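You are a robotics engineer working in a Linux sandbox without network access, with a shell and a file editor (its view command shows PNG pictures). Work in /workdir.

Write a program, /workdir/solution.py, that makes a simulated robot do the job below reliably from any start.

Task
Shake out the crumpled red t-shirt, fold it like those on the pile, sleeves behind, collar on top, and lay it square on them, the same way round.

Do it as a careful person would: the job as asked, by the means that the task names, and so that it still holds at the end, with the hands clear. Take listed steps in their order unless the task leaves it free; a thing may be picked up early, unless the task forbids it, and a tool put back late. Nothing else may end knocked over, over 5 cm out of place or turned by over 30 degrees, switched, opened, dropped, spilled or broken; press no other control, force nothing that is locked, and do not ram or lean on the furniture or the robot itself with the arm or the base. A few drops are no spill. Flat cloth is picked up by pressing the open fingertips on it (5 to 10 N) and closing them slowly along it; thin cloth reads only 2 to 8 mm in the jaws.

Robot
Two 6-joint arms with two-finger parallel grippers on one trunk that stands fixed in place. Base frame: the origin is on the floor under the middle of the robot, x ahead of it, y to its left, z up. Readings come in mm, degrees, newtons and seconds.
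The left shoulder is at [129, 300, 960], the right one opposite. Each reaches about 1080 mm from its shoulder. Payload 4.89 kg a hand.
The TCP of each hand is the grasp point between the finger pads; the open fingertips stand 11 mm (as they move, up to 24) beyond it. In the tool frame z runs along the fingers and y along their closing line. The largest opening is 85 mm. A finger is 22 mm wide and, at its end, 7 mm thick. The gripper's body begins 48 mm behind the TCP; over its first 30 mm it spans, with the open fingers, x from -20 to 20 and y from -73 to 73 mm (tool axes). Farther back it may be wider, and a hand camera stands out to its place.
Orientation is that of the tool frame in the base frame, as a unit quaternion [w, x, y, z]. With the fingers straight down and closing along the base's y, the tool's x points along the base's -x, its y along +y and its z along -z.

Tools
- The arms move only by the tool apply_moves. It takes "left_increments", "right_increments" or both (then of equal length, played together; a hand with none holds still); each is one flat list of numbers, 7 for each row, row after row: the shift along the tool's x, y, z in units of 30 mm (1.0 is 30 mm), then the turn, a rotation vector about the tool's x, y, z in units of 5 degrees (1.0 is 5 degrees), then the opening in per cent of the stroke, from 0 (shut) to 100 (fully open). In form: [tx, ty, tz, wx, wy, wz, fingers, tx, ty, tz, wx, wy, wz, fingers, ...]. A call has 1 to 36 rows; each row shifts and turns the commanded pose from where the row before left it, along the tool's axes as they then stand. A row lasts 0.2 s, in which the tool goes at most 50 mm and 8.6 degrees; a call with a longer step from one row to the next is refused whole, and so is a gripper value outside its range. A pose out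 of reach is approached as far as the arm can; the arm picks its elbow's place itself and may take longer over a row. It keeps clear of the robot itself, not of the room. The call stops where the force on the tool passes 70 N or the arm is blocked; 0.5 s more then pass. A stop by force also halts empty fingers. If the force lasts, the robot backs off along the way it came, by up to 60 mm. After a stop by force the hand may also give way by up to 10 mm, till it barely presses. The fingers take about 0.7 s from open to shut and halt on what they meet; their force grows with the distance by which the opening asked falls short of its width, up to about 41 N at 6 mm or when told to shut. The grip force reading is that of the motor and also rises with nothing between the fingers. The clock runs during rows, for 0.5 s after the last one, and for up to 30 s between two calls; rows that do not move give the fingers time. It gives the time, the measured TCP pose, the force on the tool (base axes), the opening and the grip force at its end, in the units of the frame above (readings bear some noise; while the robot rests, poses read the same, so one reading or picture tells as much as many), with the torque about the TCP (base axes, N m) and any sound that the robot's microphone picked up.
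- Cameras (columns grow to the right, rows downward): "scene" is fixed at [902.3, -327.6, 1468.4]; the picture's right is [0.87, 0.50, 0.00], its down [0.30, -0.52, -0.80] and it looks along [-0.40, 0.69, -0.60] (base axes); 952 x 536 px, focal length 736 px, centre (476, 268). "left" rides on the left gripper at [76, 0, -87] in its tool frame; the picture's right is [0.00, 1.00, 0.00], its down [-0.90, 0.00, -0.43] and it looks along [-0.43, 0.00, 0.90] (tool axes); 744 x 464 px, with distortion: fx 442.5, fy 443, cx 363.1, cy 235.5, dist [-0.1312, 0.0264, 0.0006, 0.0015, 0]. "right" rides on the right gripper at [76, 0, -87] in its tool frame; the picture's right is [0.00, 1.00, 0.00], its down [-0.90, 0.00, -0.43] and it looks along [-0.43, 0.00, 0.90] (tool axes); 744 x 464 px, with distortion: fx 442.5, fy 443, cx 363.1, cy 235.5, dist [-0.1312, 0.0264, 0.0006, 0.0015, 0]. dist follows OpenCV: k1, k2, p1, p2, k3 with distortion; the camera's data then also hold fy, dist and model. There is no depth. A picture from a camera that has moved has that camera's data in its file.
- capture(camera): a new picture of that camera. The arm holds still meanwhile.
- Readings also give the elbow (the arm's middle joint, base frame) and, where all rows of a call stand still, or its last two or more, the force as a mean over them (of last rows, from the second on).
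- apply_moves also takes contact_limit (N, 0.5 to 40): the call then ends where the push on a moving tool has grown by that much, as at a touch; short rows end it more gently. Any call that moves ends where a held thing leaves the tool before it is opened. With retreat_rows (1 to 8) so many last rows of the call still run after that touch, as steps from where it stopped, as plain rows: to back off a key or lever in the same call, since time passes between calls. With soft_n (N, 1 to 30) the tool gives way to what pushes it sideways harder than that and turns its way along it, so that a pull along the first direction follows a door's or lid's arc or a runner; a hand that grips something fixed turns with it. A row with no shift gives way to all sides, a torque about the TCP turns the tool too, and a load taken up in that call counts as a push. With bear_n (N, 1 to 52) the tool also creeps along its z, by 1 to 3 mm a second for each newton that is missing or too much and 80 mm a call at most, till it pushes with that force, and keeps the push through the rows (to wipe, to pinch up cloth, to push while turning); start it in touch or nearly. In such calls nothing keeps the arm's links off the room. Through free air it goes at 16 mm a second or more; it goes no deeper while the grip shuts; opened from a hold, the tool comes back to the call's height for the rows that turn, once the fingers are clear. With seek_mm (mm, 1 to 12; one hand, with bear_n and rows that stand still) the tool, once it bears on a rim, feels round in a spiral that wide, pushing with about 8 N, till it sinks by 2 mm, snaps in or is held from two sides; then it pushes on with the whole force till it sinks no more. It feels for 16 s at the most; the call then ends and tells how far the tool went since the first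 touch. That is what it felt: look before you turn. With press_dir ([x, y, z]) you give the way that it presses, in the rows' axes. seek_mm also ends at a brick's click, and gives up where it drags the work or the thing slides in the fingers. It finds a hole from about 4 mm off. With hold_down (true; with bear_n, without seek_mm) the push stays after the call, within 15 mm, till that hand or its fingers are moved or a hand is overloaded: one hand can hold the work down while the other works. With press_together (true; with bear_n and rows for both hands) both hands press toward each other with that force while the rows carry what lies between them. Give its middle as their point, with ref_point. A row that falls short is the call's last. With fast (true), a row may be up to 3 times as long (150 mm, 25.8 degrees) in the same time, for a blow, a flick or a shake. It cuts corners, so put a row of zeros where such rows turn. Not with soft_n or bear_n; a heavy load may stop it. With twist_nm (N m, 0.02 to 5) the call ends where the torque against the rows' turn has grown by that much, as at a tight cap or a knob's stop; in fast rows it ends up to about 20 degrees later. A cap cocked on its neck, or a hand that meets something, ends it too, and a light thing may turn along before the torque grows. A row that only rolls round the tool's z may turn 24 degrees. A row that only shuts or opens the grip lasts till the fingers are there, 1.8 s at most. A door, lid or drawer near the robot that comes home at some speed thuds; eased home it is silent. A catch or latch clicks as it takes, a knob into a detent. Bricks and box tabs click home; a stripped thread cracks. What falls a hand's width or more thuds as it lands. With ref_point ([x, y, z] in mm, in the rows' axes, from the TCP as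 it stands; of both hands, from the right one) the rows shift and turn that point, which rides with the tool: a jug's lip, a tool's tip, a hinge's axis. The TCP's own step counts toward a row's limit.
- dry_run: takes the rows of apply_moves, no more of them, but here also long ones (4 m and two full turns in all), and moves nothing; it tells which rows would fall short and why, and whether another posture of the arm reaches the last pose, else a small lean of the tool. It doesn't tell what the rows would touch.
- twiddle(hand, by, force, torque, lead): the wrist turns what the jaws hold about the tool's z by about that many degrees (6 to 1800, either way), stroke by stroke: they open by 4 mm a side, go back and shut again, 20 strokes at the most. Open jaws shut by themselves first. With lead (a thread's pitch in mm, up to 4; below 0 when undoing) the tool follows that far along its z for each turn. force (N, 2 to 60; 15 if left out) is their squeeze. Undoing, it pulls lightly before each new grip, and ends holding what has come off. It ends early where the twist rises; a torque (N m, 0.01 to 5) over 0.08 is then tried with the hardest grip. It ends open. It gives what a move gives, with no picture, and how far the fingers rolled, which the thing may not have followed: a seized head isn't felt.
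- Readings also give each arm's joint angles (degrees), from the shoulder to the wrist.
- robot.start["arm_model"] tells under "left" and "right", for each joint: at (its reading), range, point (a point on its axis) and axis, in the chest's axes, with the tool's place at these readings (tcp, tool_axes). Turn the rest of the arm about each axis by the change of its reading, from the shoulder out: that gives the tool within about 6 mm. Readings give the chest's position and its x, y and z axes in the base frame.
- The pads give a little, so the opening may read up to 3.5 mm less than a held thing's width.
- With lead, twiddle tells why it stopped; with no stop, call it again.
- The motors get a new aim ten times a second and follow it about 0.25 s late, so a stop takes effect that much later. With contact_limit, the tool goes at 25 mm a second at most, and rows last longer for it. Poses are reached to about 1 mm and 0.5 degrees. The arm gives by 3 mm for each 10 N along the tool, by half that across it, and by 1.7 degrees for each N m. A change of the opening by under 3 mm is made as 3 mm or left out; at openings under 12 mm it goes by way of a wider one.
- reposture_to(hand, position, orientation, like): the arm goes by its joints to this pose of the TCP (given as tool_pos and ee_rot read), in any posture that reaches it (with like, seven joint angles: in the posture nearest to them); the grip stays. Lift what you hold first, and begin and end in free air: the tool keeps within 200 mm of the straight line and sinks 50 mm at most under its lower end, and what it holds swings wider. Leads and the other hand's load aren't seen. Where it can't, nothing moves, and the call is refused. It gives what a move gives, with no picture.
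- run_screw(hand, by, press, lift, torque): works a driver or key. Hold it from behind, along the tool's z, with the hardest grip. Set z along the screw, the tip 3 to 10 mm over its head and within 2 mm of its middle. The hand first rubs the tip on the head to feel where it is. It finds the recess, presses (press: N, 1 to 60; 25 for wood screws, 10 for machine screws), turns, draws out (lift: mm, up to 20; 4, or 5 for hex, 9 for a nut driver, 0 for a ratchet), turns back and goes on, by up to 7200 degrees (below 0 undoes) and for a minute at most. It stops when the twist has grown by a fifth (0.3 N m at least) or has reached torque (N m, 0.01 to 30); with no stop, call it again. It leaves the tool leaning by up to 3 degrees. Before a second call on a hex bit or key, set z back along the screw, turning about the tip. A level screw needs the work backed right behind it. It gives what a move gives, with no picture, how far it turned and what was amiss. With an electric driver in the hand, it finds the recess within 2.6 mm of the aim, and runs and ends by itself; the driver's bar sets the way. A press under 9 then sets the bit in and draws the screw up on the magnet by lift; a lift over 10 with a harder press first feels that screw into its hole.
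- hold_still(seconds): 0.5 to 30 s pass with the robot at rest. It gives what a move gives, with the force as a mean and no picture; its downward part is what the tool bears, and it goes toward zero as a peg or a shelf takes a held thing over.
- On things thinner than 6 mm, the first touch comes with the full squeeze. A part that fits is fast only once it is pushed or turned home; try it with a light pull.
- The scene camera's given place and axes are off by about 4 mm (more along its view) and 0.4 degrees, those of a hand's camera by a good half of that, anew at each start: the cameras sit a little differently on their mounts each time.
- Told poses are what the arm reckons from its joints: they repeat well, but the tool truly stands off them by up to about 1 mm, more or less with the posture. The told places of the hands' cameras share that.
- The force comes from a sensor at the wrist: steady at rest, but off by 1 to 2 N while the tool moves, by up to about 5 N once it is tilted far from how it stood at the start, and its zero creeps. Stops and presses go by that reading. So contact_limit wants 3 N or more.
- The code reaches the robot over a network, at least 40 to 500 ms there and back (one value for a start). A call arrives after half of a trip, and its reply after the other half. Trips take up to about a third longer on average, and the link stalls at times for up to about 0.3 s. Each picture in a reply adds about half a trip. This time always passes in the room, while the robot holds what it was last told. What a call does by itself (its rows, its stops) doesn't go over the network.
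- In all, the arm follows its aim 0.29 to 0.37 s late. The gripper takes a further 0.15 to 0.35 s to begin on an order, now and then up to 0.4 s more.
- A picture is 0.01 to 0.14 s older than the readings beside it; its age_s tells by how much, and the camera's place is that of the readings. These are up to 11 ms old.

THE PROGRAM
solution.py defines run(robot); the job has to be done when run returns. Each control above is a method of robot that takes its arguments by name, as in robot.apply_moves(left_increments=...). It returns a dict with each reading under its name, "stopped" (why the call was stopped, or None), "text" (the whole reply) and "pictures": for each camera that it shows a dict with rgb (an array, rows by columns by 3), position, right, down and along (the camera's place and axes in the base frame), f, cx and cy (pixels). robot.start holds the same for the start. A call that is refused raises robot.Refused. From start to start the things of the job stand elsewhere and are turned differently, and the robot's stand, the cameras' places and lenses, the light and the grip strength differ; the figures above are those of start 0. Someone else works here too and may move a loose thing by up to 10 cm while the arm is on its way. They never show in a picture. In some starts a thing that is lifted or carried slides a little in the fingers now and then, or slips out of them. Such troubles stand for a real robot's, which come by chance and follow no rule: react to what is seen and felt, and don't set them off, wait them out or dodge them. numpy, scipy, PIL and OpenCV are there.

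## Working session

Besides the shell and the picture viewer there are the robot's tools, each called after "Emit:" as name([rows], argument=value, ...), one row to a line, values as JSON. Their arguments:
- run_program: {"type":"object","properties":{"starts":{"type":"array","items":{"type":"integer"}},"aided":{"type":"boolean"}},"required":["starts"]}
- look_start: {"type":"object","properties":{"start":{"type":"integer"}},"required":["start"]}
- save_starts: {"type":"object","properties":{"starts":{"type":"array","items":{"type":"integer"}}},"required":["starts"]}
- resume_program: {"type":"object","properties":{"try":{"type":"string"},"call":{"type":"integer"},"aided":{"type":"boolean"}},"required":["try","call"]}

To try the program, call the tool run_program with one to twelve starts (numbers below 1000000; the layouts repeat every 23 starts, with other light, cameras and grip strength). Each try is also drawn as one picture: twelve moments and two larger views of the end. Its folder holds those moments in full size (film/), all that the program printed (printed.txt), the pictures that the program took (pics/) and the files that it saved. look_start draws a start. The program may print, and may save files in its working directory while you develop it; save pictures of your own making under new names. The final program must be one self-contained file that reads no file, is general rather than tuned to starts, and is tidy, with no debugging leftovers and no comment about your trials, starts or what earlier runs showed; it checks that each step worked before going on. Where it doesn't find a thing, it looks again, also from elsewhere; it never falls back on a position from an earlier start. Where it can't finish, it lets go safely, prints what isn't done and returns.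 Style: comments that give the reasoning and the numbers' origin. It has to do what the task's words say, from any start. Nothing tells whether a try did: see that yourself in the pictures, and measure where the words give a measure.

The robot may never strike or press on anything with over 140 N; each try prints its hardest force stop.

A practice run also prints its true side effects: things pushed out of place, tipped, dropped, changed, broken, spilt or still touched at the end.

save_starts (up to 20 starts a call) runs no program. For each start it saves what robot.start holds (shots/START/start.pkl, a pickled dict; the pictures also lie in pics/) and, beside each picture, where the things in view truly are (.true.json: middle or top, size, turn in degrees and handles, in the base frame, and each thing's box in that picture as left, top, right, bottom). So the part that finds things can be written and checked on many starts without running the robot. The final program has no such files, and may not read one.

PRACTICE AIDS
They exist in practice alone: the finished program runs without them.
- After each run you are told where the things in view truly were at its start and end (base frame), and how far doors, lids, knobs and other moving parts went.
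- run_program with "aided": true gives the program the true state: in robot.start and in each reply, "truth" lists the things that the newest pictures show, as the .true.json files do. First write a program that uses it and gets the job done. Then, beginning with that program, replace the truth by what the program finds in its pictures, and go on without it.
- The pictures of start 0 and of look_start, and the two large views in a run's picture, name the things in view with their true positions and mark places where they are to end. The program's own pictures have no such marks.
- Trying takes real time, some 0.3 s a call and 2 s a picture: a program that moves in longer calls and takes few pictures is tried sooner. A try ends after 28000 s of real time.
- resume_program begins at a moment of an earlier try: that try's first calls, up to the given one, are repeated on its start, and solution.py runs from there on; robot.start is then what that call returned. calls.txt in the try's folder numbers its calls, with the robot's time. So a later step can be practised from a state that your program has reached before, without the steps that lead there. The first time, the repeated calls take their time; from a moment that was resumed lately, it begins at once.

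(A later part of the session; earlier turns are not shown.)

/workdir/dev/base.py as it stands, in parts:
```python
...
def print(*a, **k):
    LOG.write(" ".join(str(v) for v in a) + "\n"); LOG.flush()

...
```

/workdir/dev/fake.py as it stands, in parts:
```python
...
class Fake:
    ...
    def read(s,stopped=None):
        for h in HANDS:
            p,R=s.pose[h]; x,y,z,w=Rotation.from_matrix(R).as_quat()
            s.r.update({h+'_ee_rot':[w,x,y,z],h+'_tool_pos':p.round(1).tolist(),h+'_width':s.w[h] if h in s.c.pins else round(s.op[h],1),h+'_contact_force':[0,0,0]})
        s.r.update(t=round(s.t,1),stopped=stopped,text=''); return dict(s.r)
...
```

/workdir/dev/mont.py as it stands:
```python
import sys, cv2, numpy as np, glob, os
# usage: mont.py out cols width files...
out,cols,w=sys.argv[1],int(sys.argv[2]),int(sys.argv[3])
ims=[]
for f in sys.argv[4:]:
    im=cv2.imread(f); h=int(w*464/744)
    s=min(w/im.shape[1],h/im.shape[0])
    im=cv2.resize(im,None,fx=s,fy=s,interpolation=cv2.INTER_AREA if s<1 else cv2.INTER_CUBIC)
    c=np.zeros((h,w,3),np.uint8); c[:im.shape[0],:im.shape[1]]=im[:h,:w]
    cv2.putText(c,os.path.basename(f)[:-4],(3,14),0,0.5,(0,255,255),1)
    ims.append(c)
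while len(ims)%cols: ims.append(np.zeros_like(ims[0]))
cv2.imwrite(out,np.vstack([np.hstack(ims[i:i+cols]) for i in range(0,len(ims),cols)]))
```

View /workdir/out/a.png

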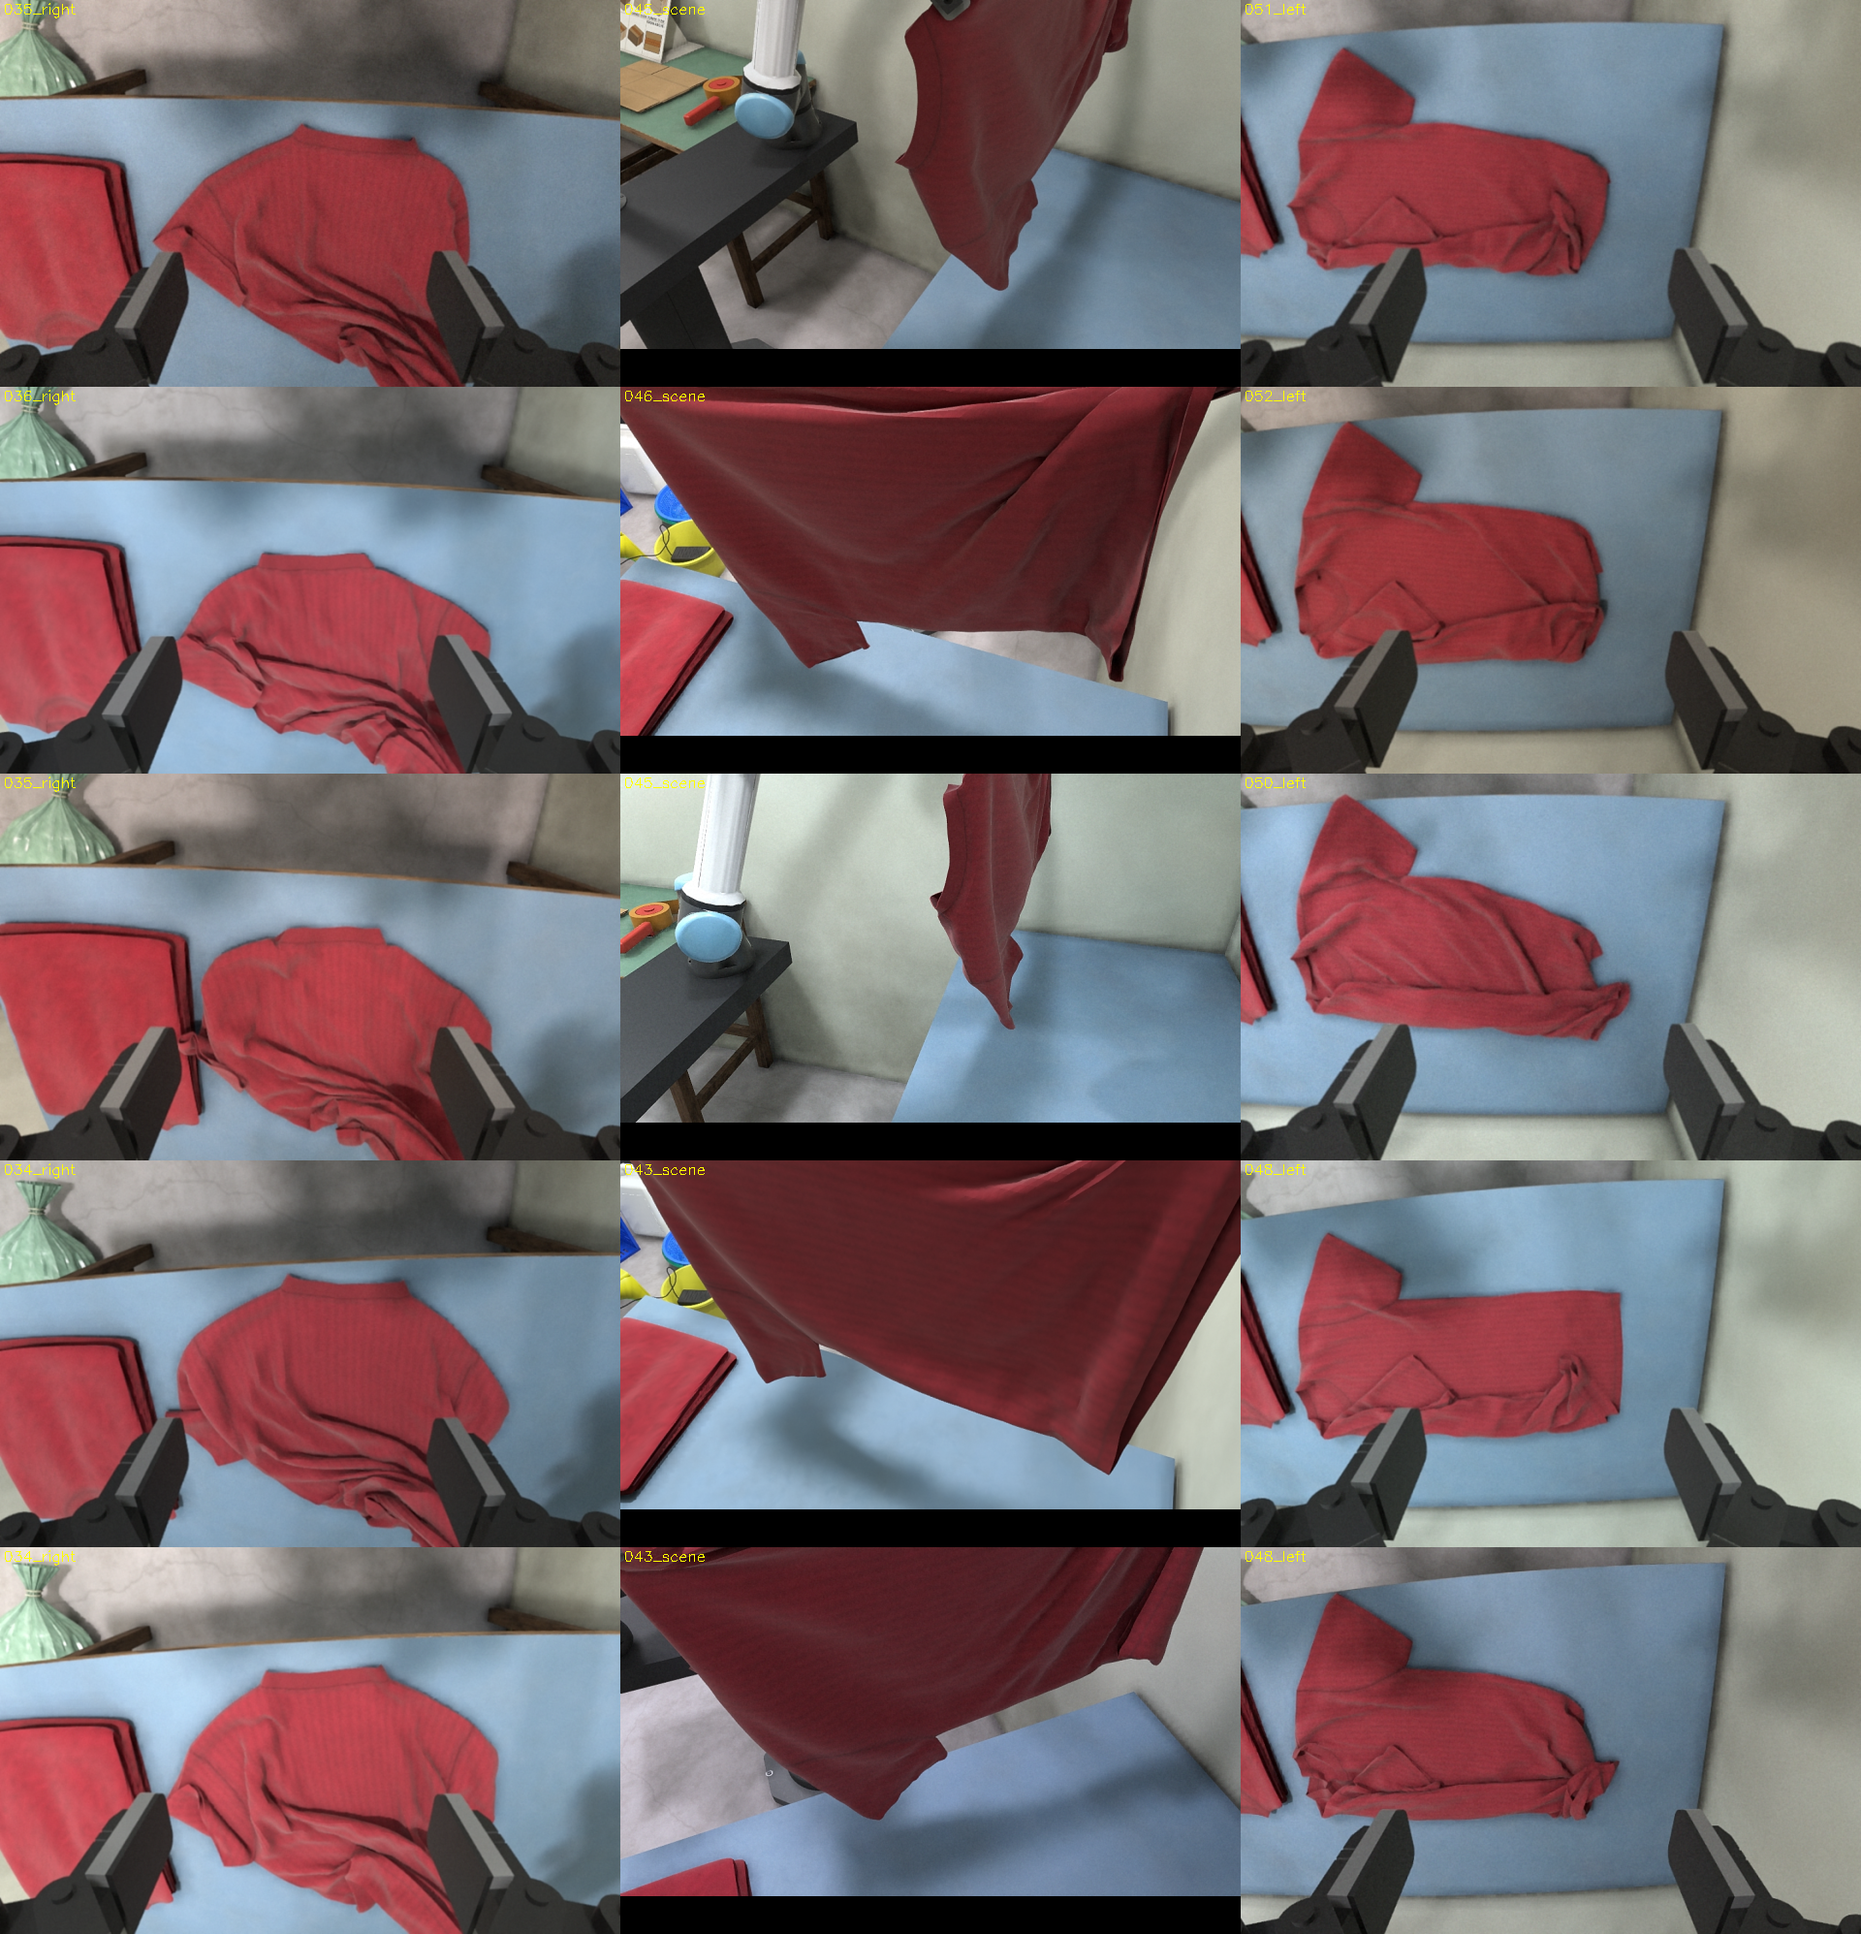

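```bash
cd /workdir; cat > dev/pinches.py <<'E'
import re,glob,sys,numpy as np
rows=[]
for f in sorted(sum([glob.glob(f'runs/{b}_*/log.txt') for b in sys.argv[1:]],[])):
    L=open(f).read().split('\n'); last=None; pend=[]
    for l in L:
        m=re.match(r'\[(\d+) t=([\d.]+).*?\] (\S*) L \[(.*?)\] ([\d.]+) \[(.*?)\] R \[(.*?)\] ([\d.]+) \[(.*?)\]',l)
        if l.startswith('   pinch'):
            q=re.match(r'   pinch (\w+) \[(.*?)\] z \[(.*?)\] x \[(.*?)\]',l); pend.append(q.groups())
        if m:
            g=m.groups(); st={'left':g[3:6],'right':g[6:9]}
            for h,p,z,x in pend:
                P,w,F=st[h]; P0,w0,F0=last[1][h]
                print(f[5:-8].ljust(12),g[0].rjust(3),h[0],'tilt',z.split(',')[2].rjust(4),'z',P.split(',')[2],'op',w0,'w',w.rjust(4),'dF',int(F.split(',')[2])-int(F0.split(',')[2]),'dt',round(float(g[1])-last[0],1))
            pend=[]; last=(float(g[1]),st)
E
python3 dev/pinches.py 009 011 | sort -k13,13n -k11,11n; cat runs/011_start8/calls.txt | sed -n 36,42p; grep -n "bear\|jaws\|press" dev/e2.py dev/base.py | head -20
```

```text
009_start7    35 l tilt -100 z 766 op 42.3 w  0.0 dF -1 dt 7.3
011_start8    39 l tilt  -98 z 770 op 41.6 w  0.0 dF -1 dt 7.8
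011_start1    17 r tilt  -98 z 769 op 50.0 w  1.6 dF 0 dt 6.6
011_start8    17 r tilt -100 z 768 op 48.1 w  1.6 dF 0 dt 3.8
009_start1    50 r tilt  -77 z 769 op 56.0 w  2.0 dF 0 dt 4.2
011_start7    27 r tilt  -87 z 770 op 42.1 w  2.8 dF 0 dt 7.9
009_start3    50 r tilt  -94 z 770 op 46.4 w  3.2 dF 0 dt 7.4
011_start7    49 r tilt  -65 z 766 op 40.0 w  3.2 dF 0 dt 7.6
009_start20   21 r tilt  -98 z 769 op 42.1 w  5.0 dF 0 dt 11.5
011_start3    17 r tilt  -98 z 769 op 42.4 w  6.4 dF 0 dt 7.1
009_start8    21 r tilt  -98 z 768 op 42.4 w  1.1 dF 1 dt 12.5
009_start0    21 r tilt  -98 z 769 op 41.5 w  1.7 dF 1 dt 8.3
009_start1    21 r tilt -100 z 768 op 42.4 w  2.0 dF 1 dt 3.1
011_start7    17 r tilt  -87 z 769 op 42.1 w  2.1 dF 1 dt 7.8
009_start7    21 r tilt  -94 z 770 op 42.3 w  2.3 dF 1 dt 2.9
011_start8    39 r tilt -100 z 767 op 42.1 w  2.4 dF 1 dt 7.8
011_start20   27 r tilt -100 z 767 op 42.1 w  2.5 dF 1 dt 11.5
011_start0    27 r tilt  -98 z 770 op 42.5 w  3.1 dF 1 dt 11.8
009_start7    35 r tilt -100 z 768 op 42.1 w  4.4 dF 1 dt 7.3
011_start0    17 r tilt  -98 z 769 op 42.5 w  1.7 dF 2 dt 7.7
011_start20   17 r tilt -100 z 767 op 42.5 w  2.2 dF 2 dt 2.7
009_start3    21 r tilt -100 z 768 op 42.4 w  2.4 dF 2 dt 3.2
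011_start8    27 r tilt -100 z 766 op 42.4 w  2.7 dF 2 dt 3.2
011_start3    27 r tilt  -94 z 769 op 42.4 w  4.4 dF 2 dt 7.2
009_start1    35 l tilt -100 z 766 op 36.0 w  2.4 dF 3 dt 2.7
011_start7    39 l tilt  -98 z 768 op 36.1 w  3.7 dF 3 dt 8.3
009_start0     5 l tilt -100 z 768 op 42.5 w  4.3 dF 3 dt 3.8
009_start7     5 l tilt -100 z 769 op 41.6 w  4.4 dF 3 dt 3.2
011_start1     5 l tilt -100 z 768 op 42.0 w  4.4 dF 3 dt 3.1
011_start7     5 l tilt -100 z 768 op 41.6 w  4.4 dF 3 dt 3.5
009_start3     5 l tilt -100 z 768 op 42.4 w  5.6 dF 3 dt 7.6
009_start1     5 l tilt -100 z 768 op 42.0 w  6.0 dF 3 dt 7.3
011_start20    5 l tilt -100 z 769 op 42.5 w  6.5 dF 3 dt 7.5
009_start0    35 l tilt -100 z 767 op 42.0 w  1.7 dF 4 dt 8.0
009_start3    35 l tilt -100 z 768 op 37.6 w  4.0 dF 4 dt 7.7
009_start0    35 r tilt -100 z 768 op 42.0 w  4.3 dF 4 dt 8.0
009_start20    5 l tilt -100 z 768 op 42.5 w  4.7 dF 4 dt 3.1
009_start1    50 l tilt  -94 z 770 op 56.4 w  4.8 dF 4 dt 4.2
011_start7    39 r tilt -100 z 767 op 36.1 w  4.8 dF 4 dt 8.3
009_start8     5 l tilt -100 z 768 op 42.4 w  4.9 dF 4 dt 3.6
009_start3    35 r tilt -100 z 769 op 38.0 w  6.0 dF 4 dt 7.7
011_start0     5 l tilt -100 z 769 op 42.5 w  4.3 dF 5 dt 3.6
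011_start8     5 l tilt -100 z 769 op 42.4 w  5.7 dF 5 dt 7.4
011_start3     5 l tilt -100 z 768 op 42.4 w  7.2 dF 5 dt 7.4
009_start3    50 l tilt  -98 z 770 op 46.4 w  4.8 dF 6 dt 7.4
009_start1    35 r tilt -100 z 771 op 36.0 w  5.2 dF 8 dt 2.7
011_start7    49 l tilt -100 z 769 op 40.0 w  4.8 dF 9 dt 7.6
36 99.1 s capture
37 99.2 s capture
38 103.0 s apply_moves
39 110.8 s apply_moves
40 110.9 s capture
41 111.0 s capture
42 111.2 s capture
dev/base.py:92:                if r["stopped"] or err > 6 or "bear_n" in opts:
dev/base.py:143:        return self.play({h: np.array(rows)}, "pinch", bear_n=n, press_dir=[float(v) for v in R.T @ [0, 0, -1]])
```

```bash
cd /workdir; R=runs/011_start; python3 dev/mont.py out/a.png 3 640 ${R}7/pics/0{58_scene,63_left,69_scene,72_scene,74_scene,80_right}.png; python3 dev/o.py out/b.png 0.8 2 ${R}8/pics/049_right.png:600:1100:-220:560 ${R}8/pics/055_left.png:600:1100:-220:560; python3 - <<'E'
import cv2,numpy as np
a=cv2.imread('/workdir/out/a.png'); b=cv2.imread('/workdir/out/b.png'); b=cv2.resize(b,None,fx=1920/b.shape[1],fy=1920/b.shape[1])
cv2.imwrite('/workdir/out/a.png',np.vstack([a,b]))
E
```

```text
(no output)
```

View /workdir/out/a.png

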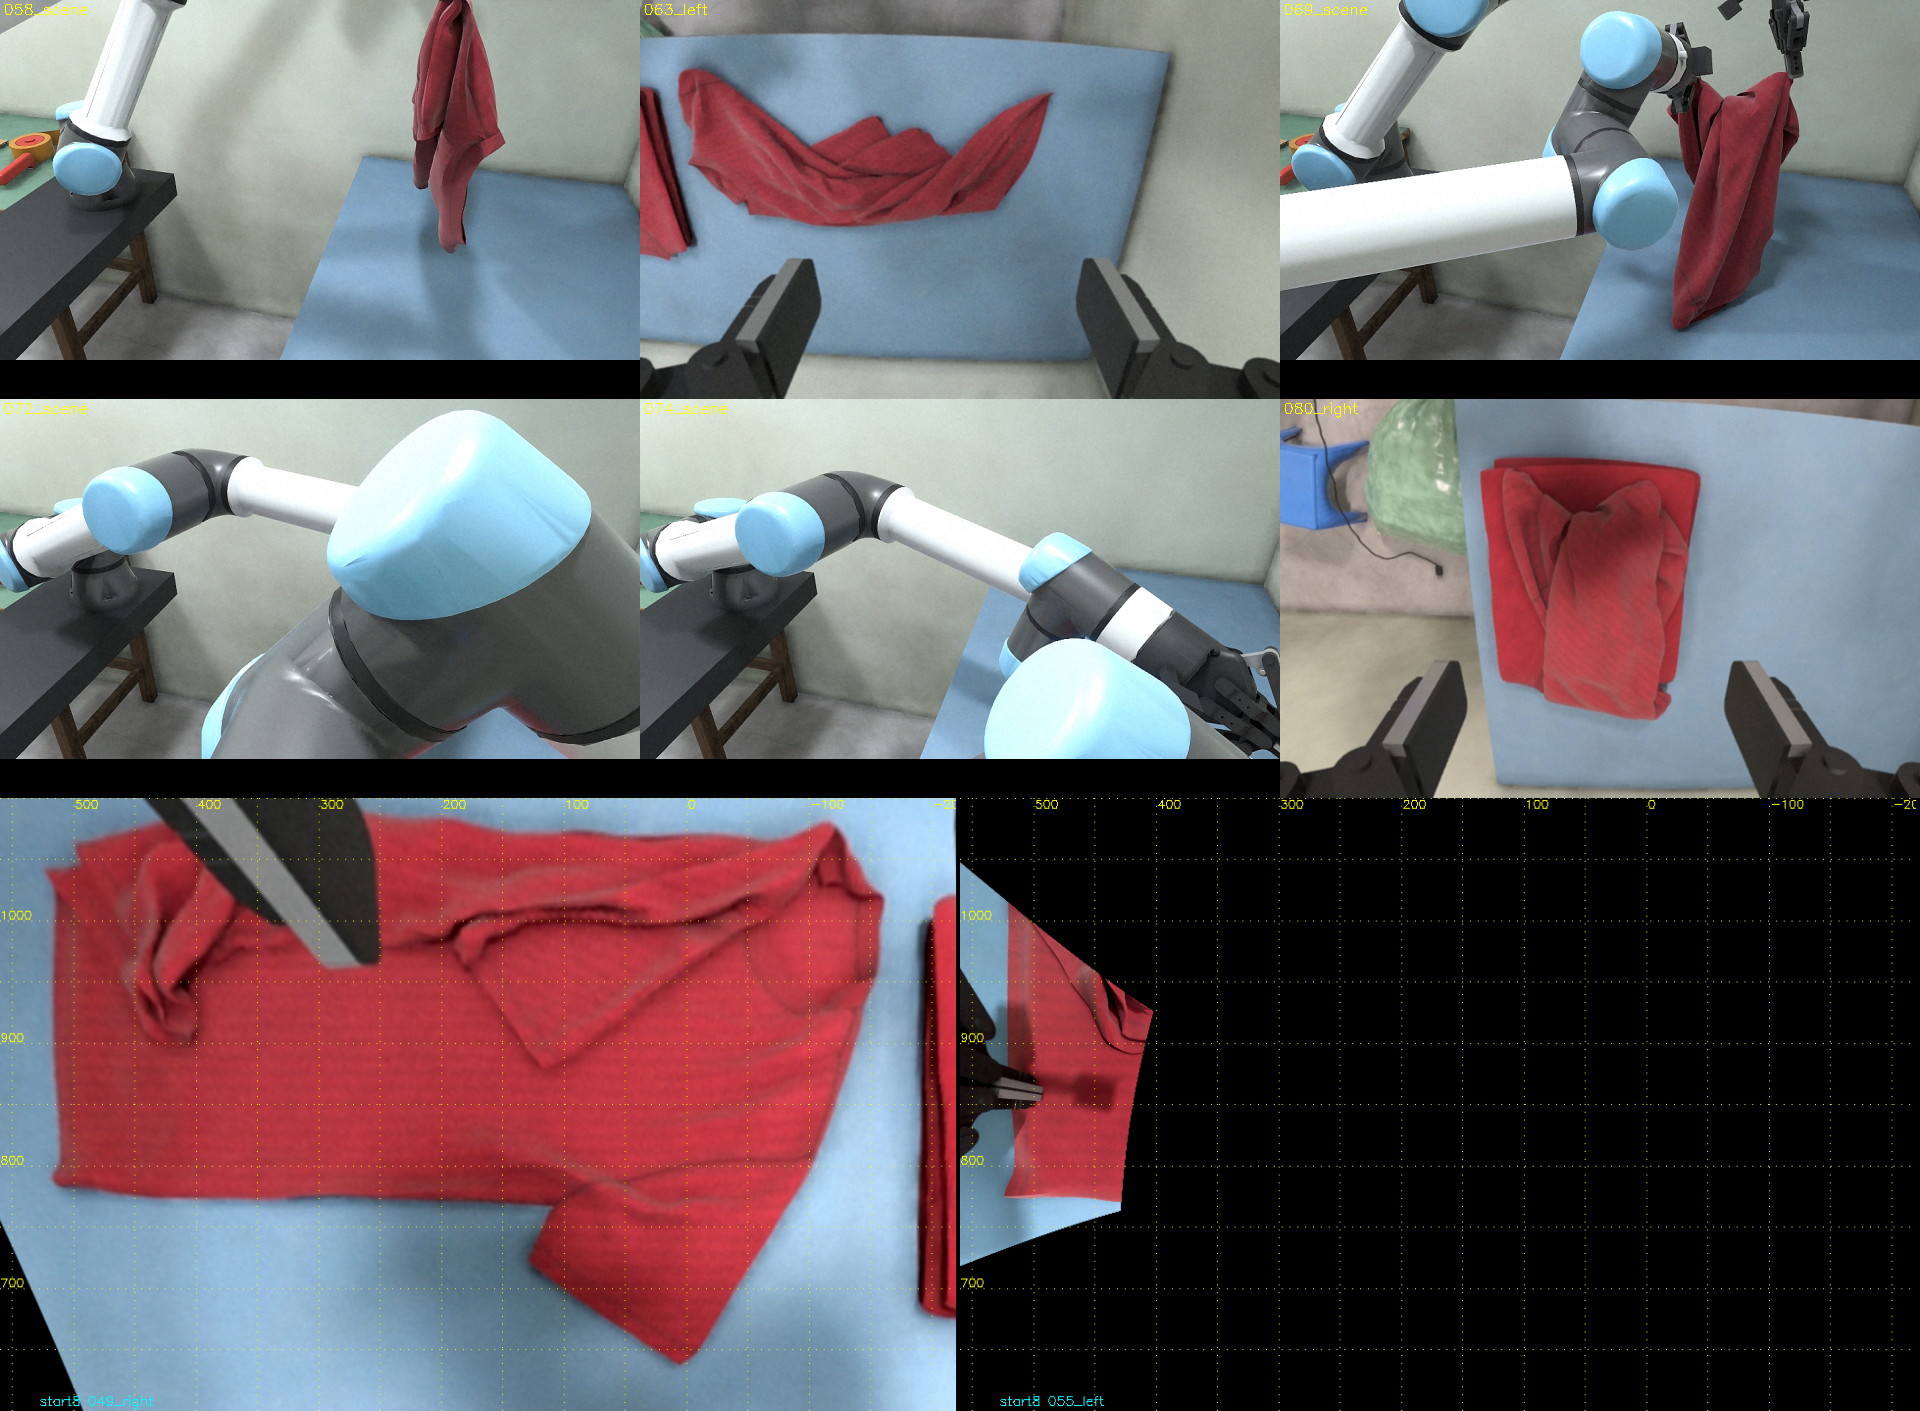

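```bash
cd /workdir; sed -n 125,143p dev/base.py; grep -h -B2 -A1 "pinch" runs/004_start0/printed.txt runs/005_start0/printed.txt runs/006_start0/printed.txt runs/00[456]*/log.txt 2>/dev/null | cut -c1-330 | head -40; grep -n "def pinch" -A22 dev/e2.py
```

```text
    def look(self, cam):
        r = self.robot.capture(camera=cam)
        self.note(r)
        if self.truth and any(t["name"] == "red t-shirt" for t in r.get("truth") or []):
            s = self.shirt()
            print(f"   pic {self.n} {cam}: corners {s.get('own_corners')} neck {s.get('neck')} open {s.get('lies_open')}", {k: v for k, v in s.items() if k not in ('own_corners','neck','lies_open','name','corners','box')})
        return r["pictures"][cam]

    def wait(self, s):
        return self.note(self.robot.hold_still(seconds=s), "wait")

    def pinch(self, h, xy, ang, z=740, op=50, n=7, over=25):
        d = tip_drop(ang, op)
        self.go(**{h: [*xy, z + d + over, *ang, op]}, step=60, turn=12)
        self.go(**{h: [*xy, z + d - 6, *ang, op]}, step=4, contact_limit=4, tag="touch")
        q = self.pose[h].copy()
        R = frame(*q[3:])
        rows = [np.r_[q, op]] * 2 + [np.r_[q, o] for o in np.linspace(op, 0, 9)[1:]] + [np.r_[q, 0]] * 2
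        return self.play({h: np.array(rows)}, "pinch", bear_n=n, press_dir=[float(v) for v in R.T @ [0, 0, -1]])
[2 t=33.4 real=131] touch L [866.1, 360.7, 768.6] w=42.7 F=[0.4, 0.9, 3.3] R [850.0, 190.0, 899.8] w=42.7 F=[0.7, -0.3, 0.1] stopped in row 12 (left hand): the force on the tool changed by as much as was asked; the commanded pose now lies on the row's line, as far along as the tool got
    off left [ 0.1  0.7 12.2]
[3 t=42.2 real=334] pinch L [866.3, 359.2, 769.7] w=6.7 F=[-0.27, -0.02, 6.95] R [849.8, 190.0, 900.0] w=42.7 F=[0.79, -0.24, 0.03] 
[4 t=43.8 real=393]  L [866.1, 359.5, 769.6] w=6.7 F=[0.2, -0.6, 8.1] R [846.5, 191.5, 789.3] w=42.7 F=[0.6, -0.1, 0.6] 
--
[5 t=46.0 real=447] touch L [866.1, 359.6, 770.4] w=6.7 F=[-0.2, 0.6, 3.0] R [847.3, 191.4, 772.2] w=42.7 F=[1.3, -0.5, 2.3] stopped in row 7 (right hand): the force on the tool changed by as much as was asked; the commanded pose now lies on the row's line, as far along as the tool got
    off right [ 2.3  1.4 13.3]
[6 t=56.0 real=745] pinch L [865.9, 359.5, 770.6] w=6.7 F=[-0.13, 0.62, 2.6] R [847.3, 192.0, 771.3] w=4.1 F=[0.47, 0.15, 6.63] 
[7 t=58.0 real=789]  L [849.8, 380.6, 899.4] w=6.5 F=[-0.3, 0.4, -0.6] R [820.5, 150.1, 895.3] w=4.1 F=[0.9, -0.2, -0.1] 
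5:def pinch_ang(h, xy, along=None):
6-    r = radial(h, xy)
7-    az = r if along is None else r + (along - r + 90) % 180 - 90
8-    for azz in (az, az + (r - az) * .3, az + (r - az) * .6, r):
9-        for t in range(0, 41, 5):
10-            if ik(h, np.r_[xy, 765.0], frame(azz, t, 0))[1] > 10 and ik(h, np.r_[xy, 820.0], frame(azz, t, 0))[1] > 6:
11-                return (azz, t, 0)
12-    return (r, 38, 0)
13-
14:def pinch(b, pts, op=50, ztip=743.5, n=5, touch=False, via=900):
15-    if via:
16-        b.go(**{h: [[*xy, max(via, 0) , *a, op], [*xy, 762 + tip_drop(a, op), *a, op]] if ik(h, np.r_[xy, via], frame(*a))[1] > 2 else
17-                [[xy[0] - 40, xy[1] - 30 * SIDE[h] * -1, via, *a, op], [*xy, 762 + tip_drop(a, op), *a, op]] for h, (xy, a) in pts.items()}, step=100, turn=20, tag="hover")
18-    if touch:
19-        for h, (xy, a) in pts.items():
20-            b.go(**{h: [*xy, 738 + tip_drop(a, op), *a, op]}, step=5, contact_limit=4, tag="touch")
21-            ztip = b.pose[h][2] - tip_drop(a, op) - 2.0
22-    tr = {}
23-    for h, (xy, a) in pts.items():
24-        rows = [] if touch else [[*xy, z + tip_drop(a, op), *a, op] for z in (752, ztip + 2)]
25-        rows += [[*xy, ztip + tip_drop(a, o) + 0.01 * k, *a, o] for k, o in enumerate(np.linspace(op, 0, n + 1))]
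26-        tr[h] = np.array(rows)
27-    b.play(tr, "pinch")
28-
29-def corners(b, cams=("right", "left", "scene")):
30-    for c in cams:
31-        b.look(c)
32-        if any(t["name"] == "red t-shirt" for t in b.truth):
33-            break
34-    return np.array(b.shirt()["own_corners"], float)
35-
36-VIEW = [420, -70, 1330, 22, 70, -90, 100]
```

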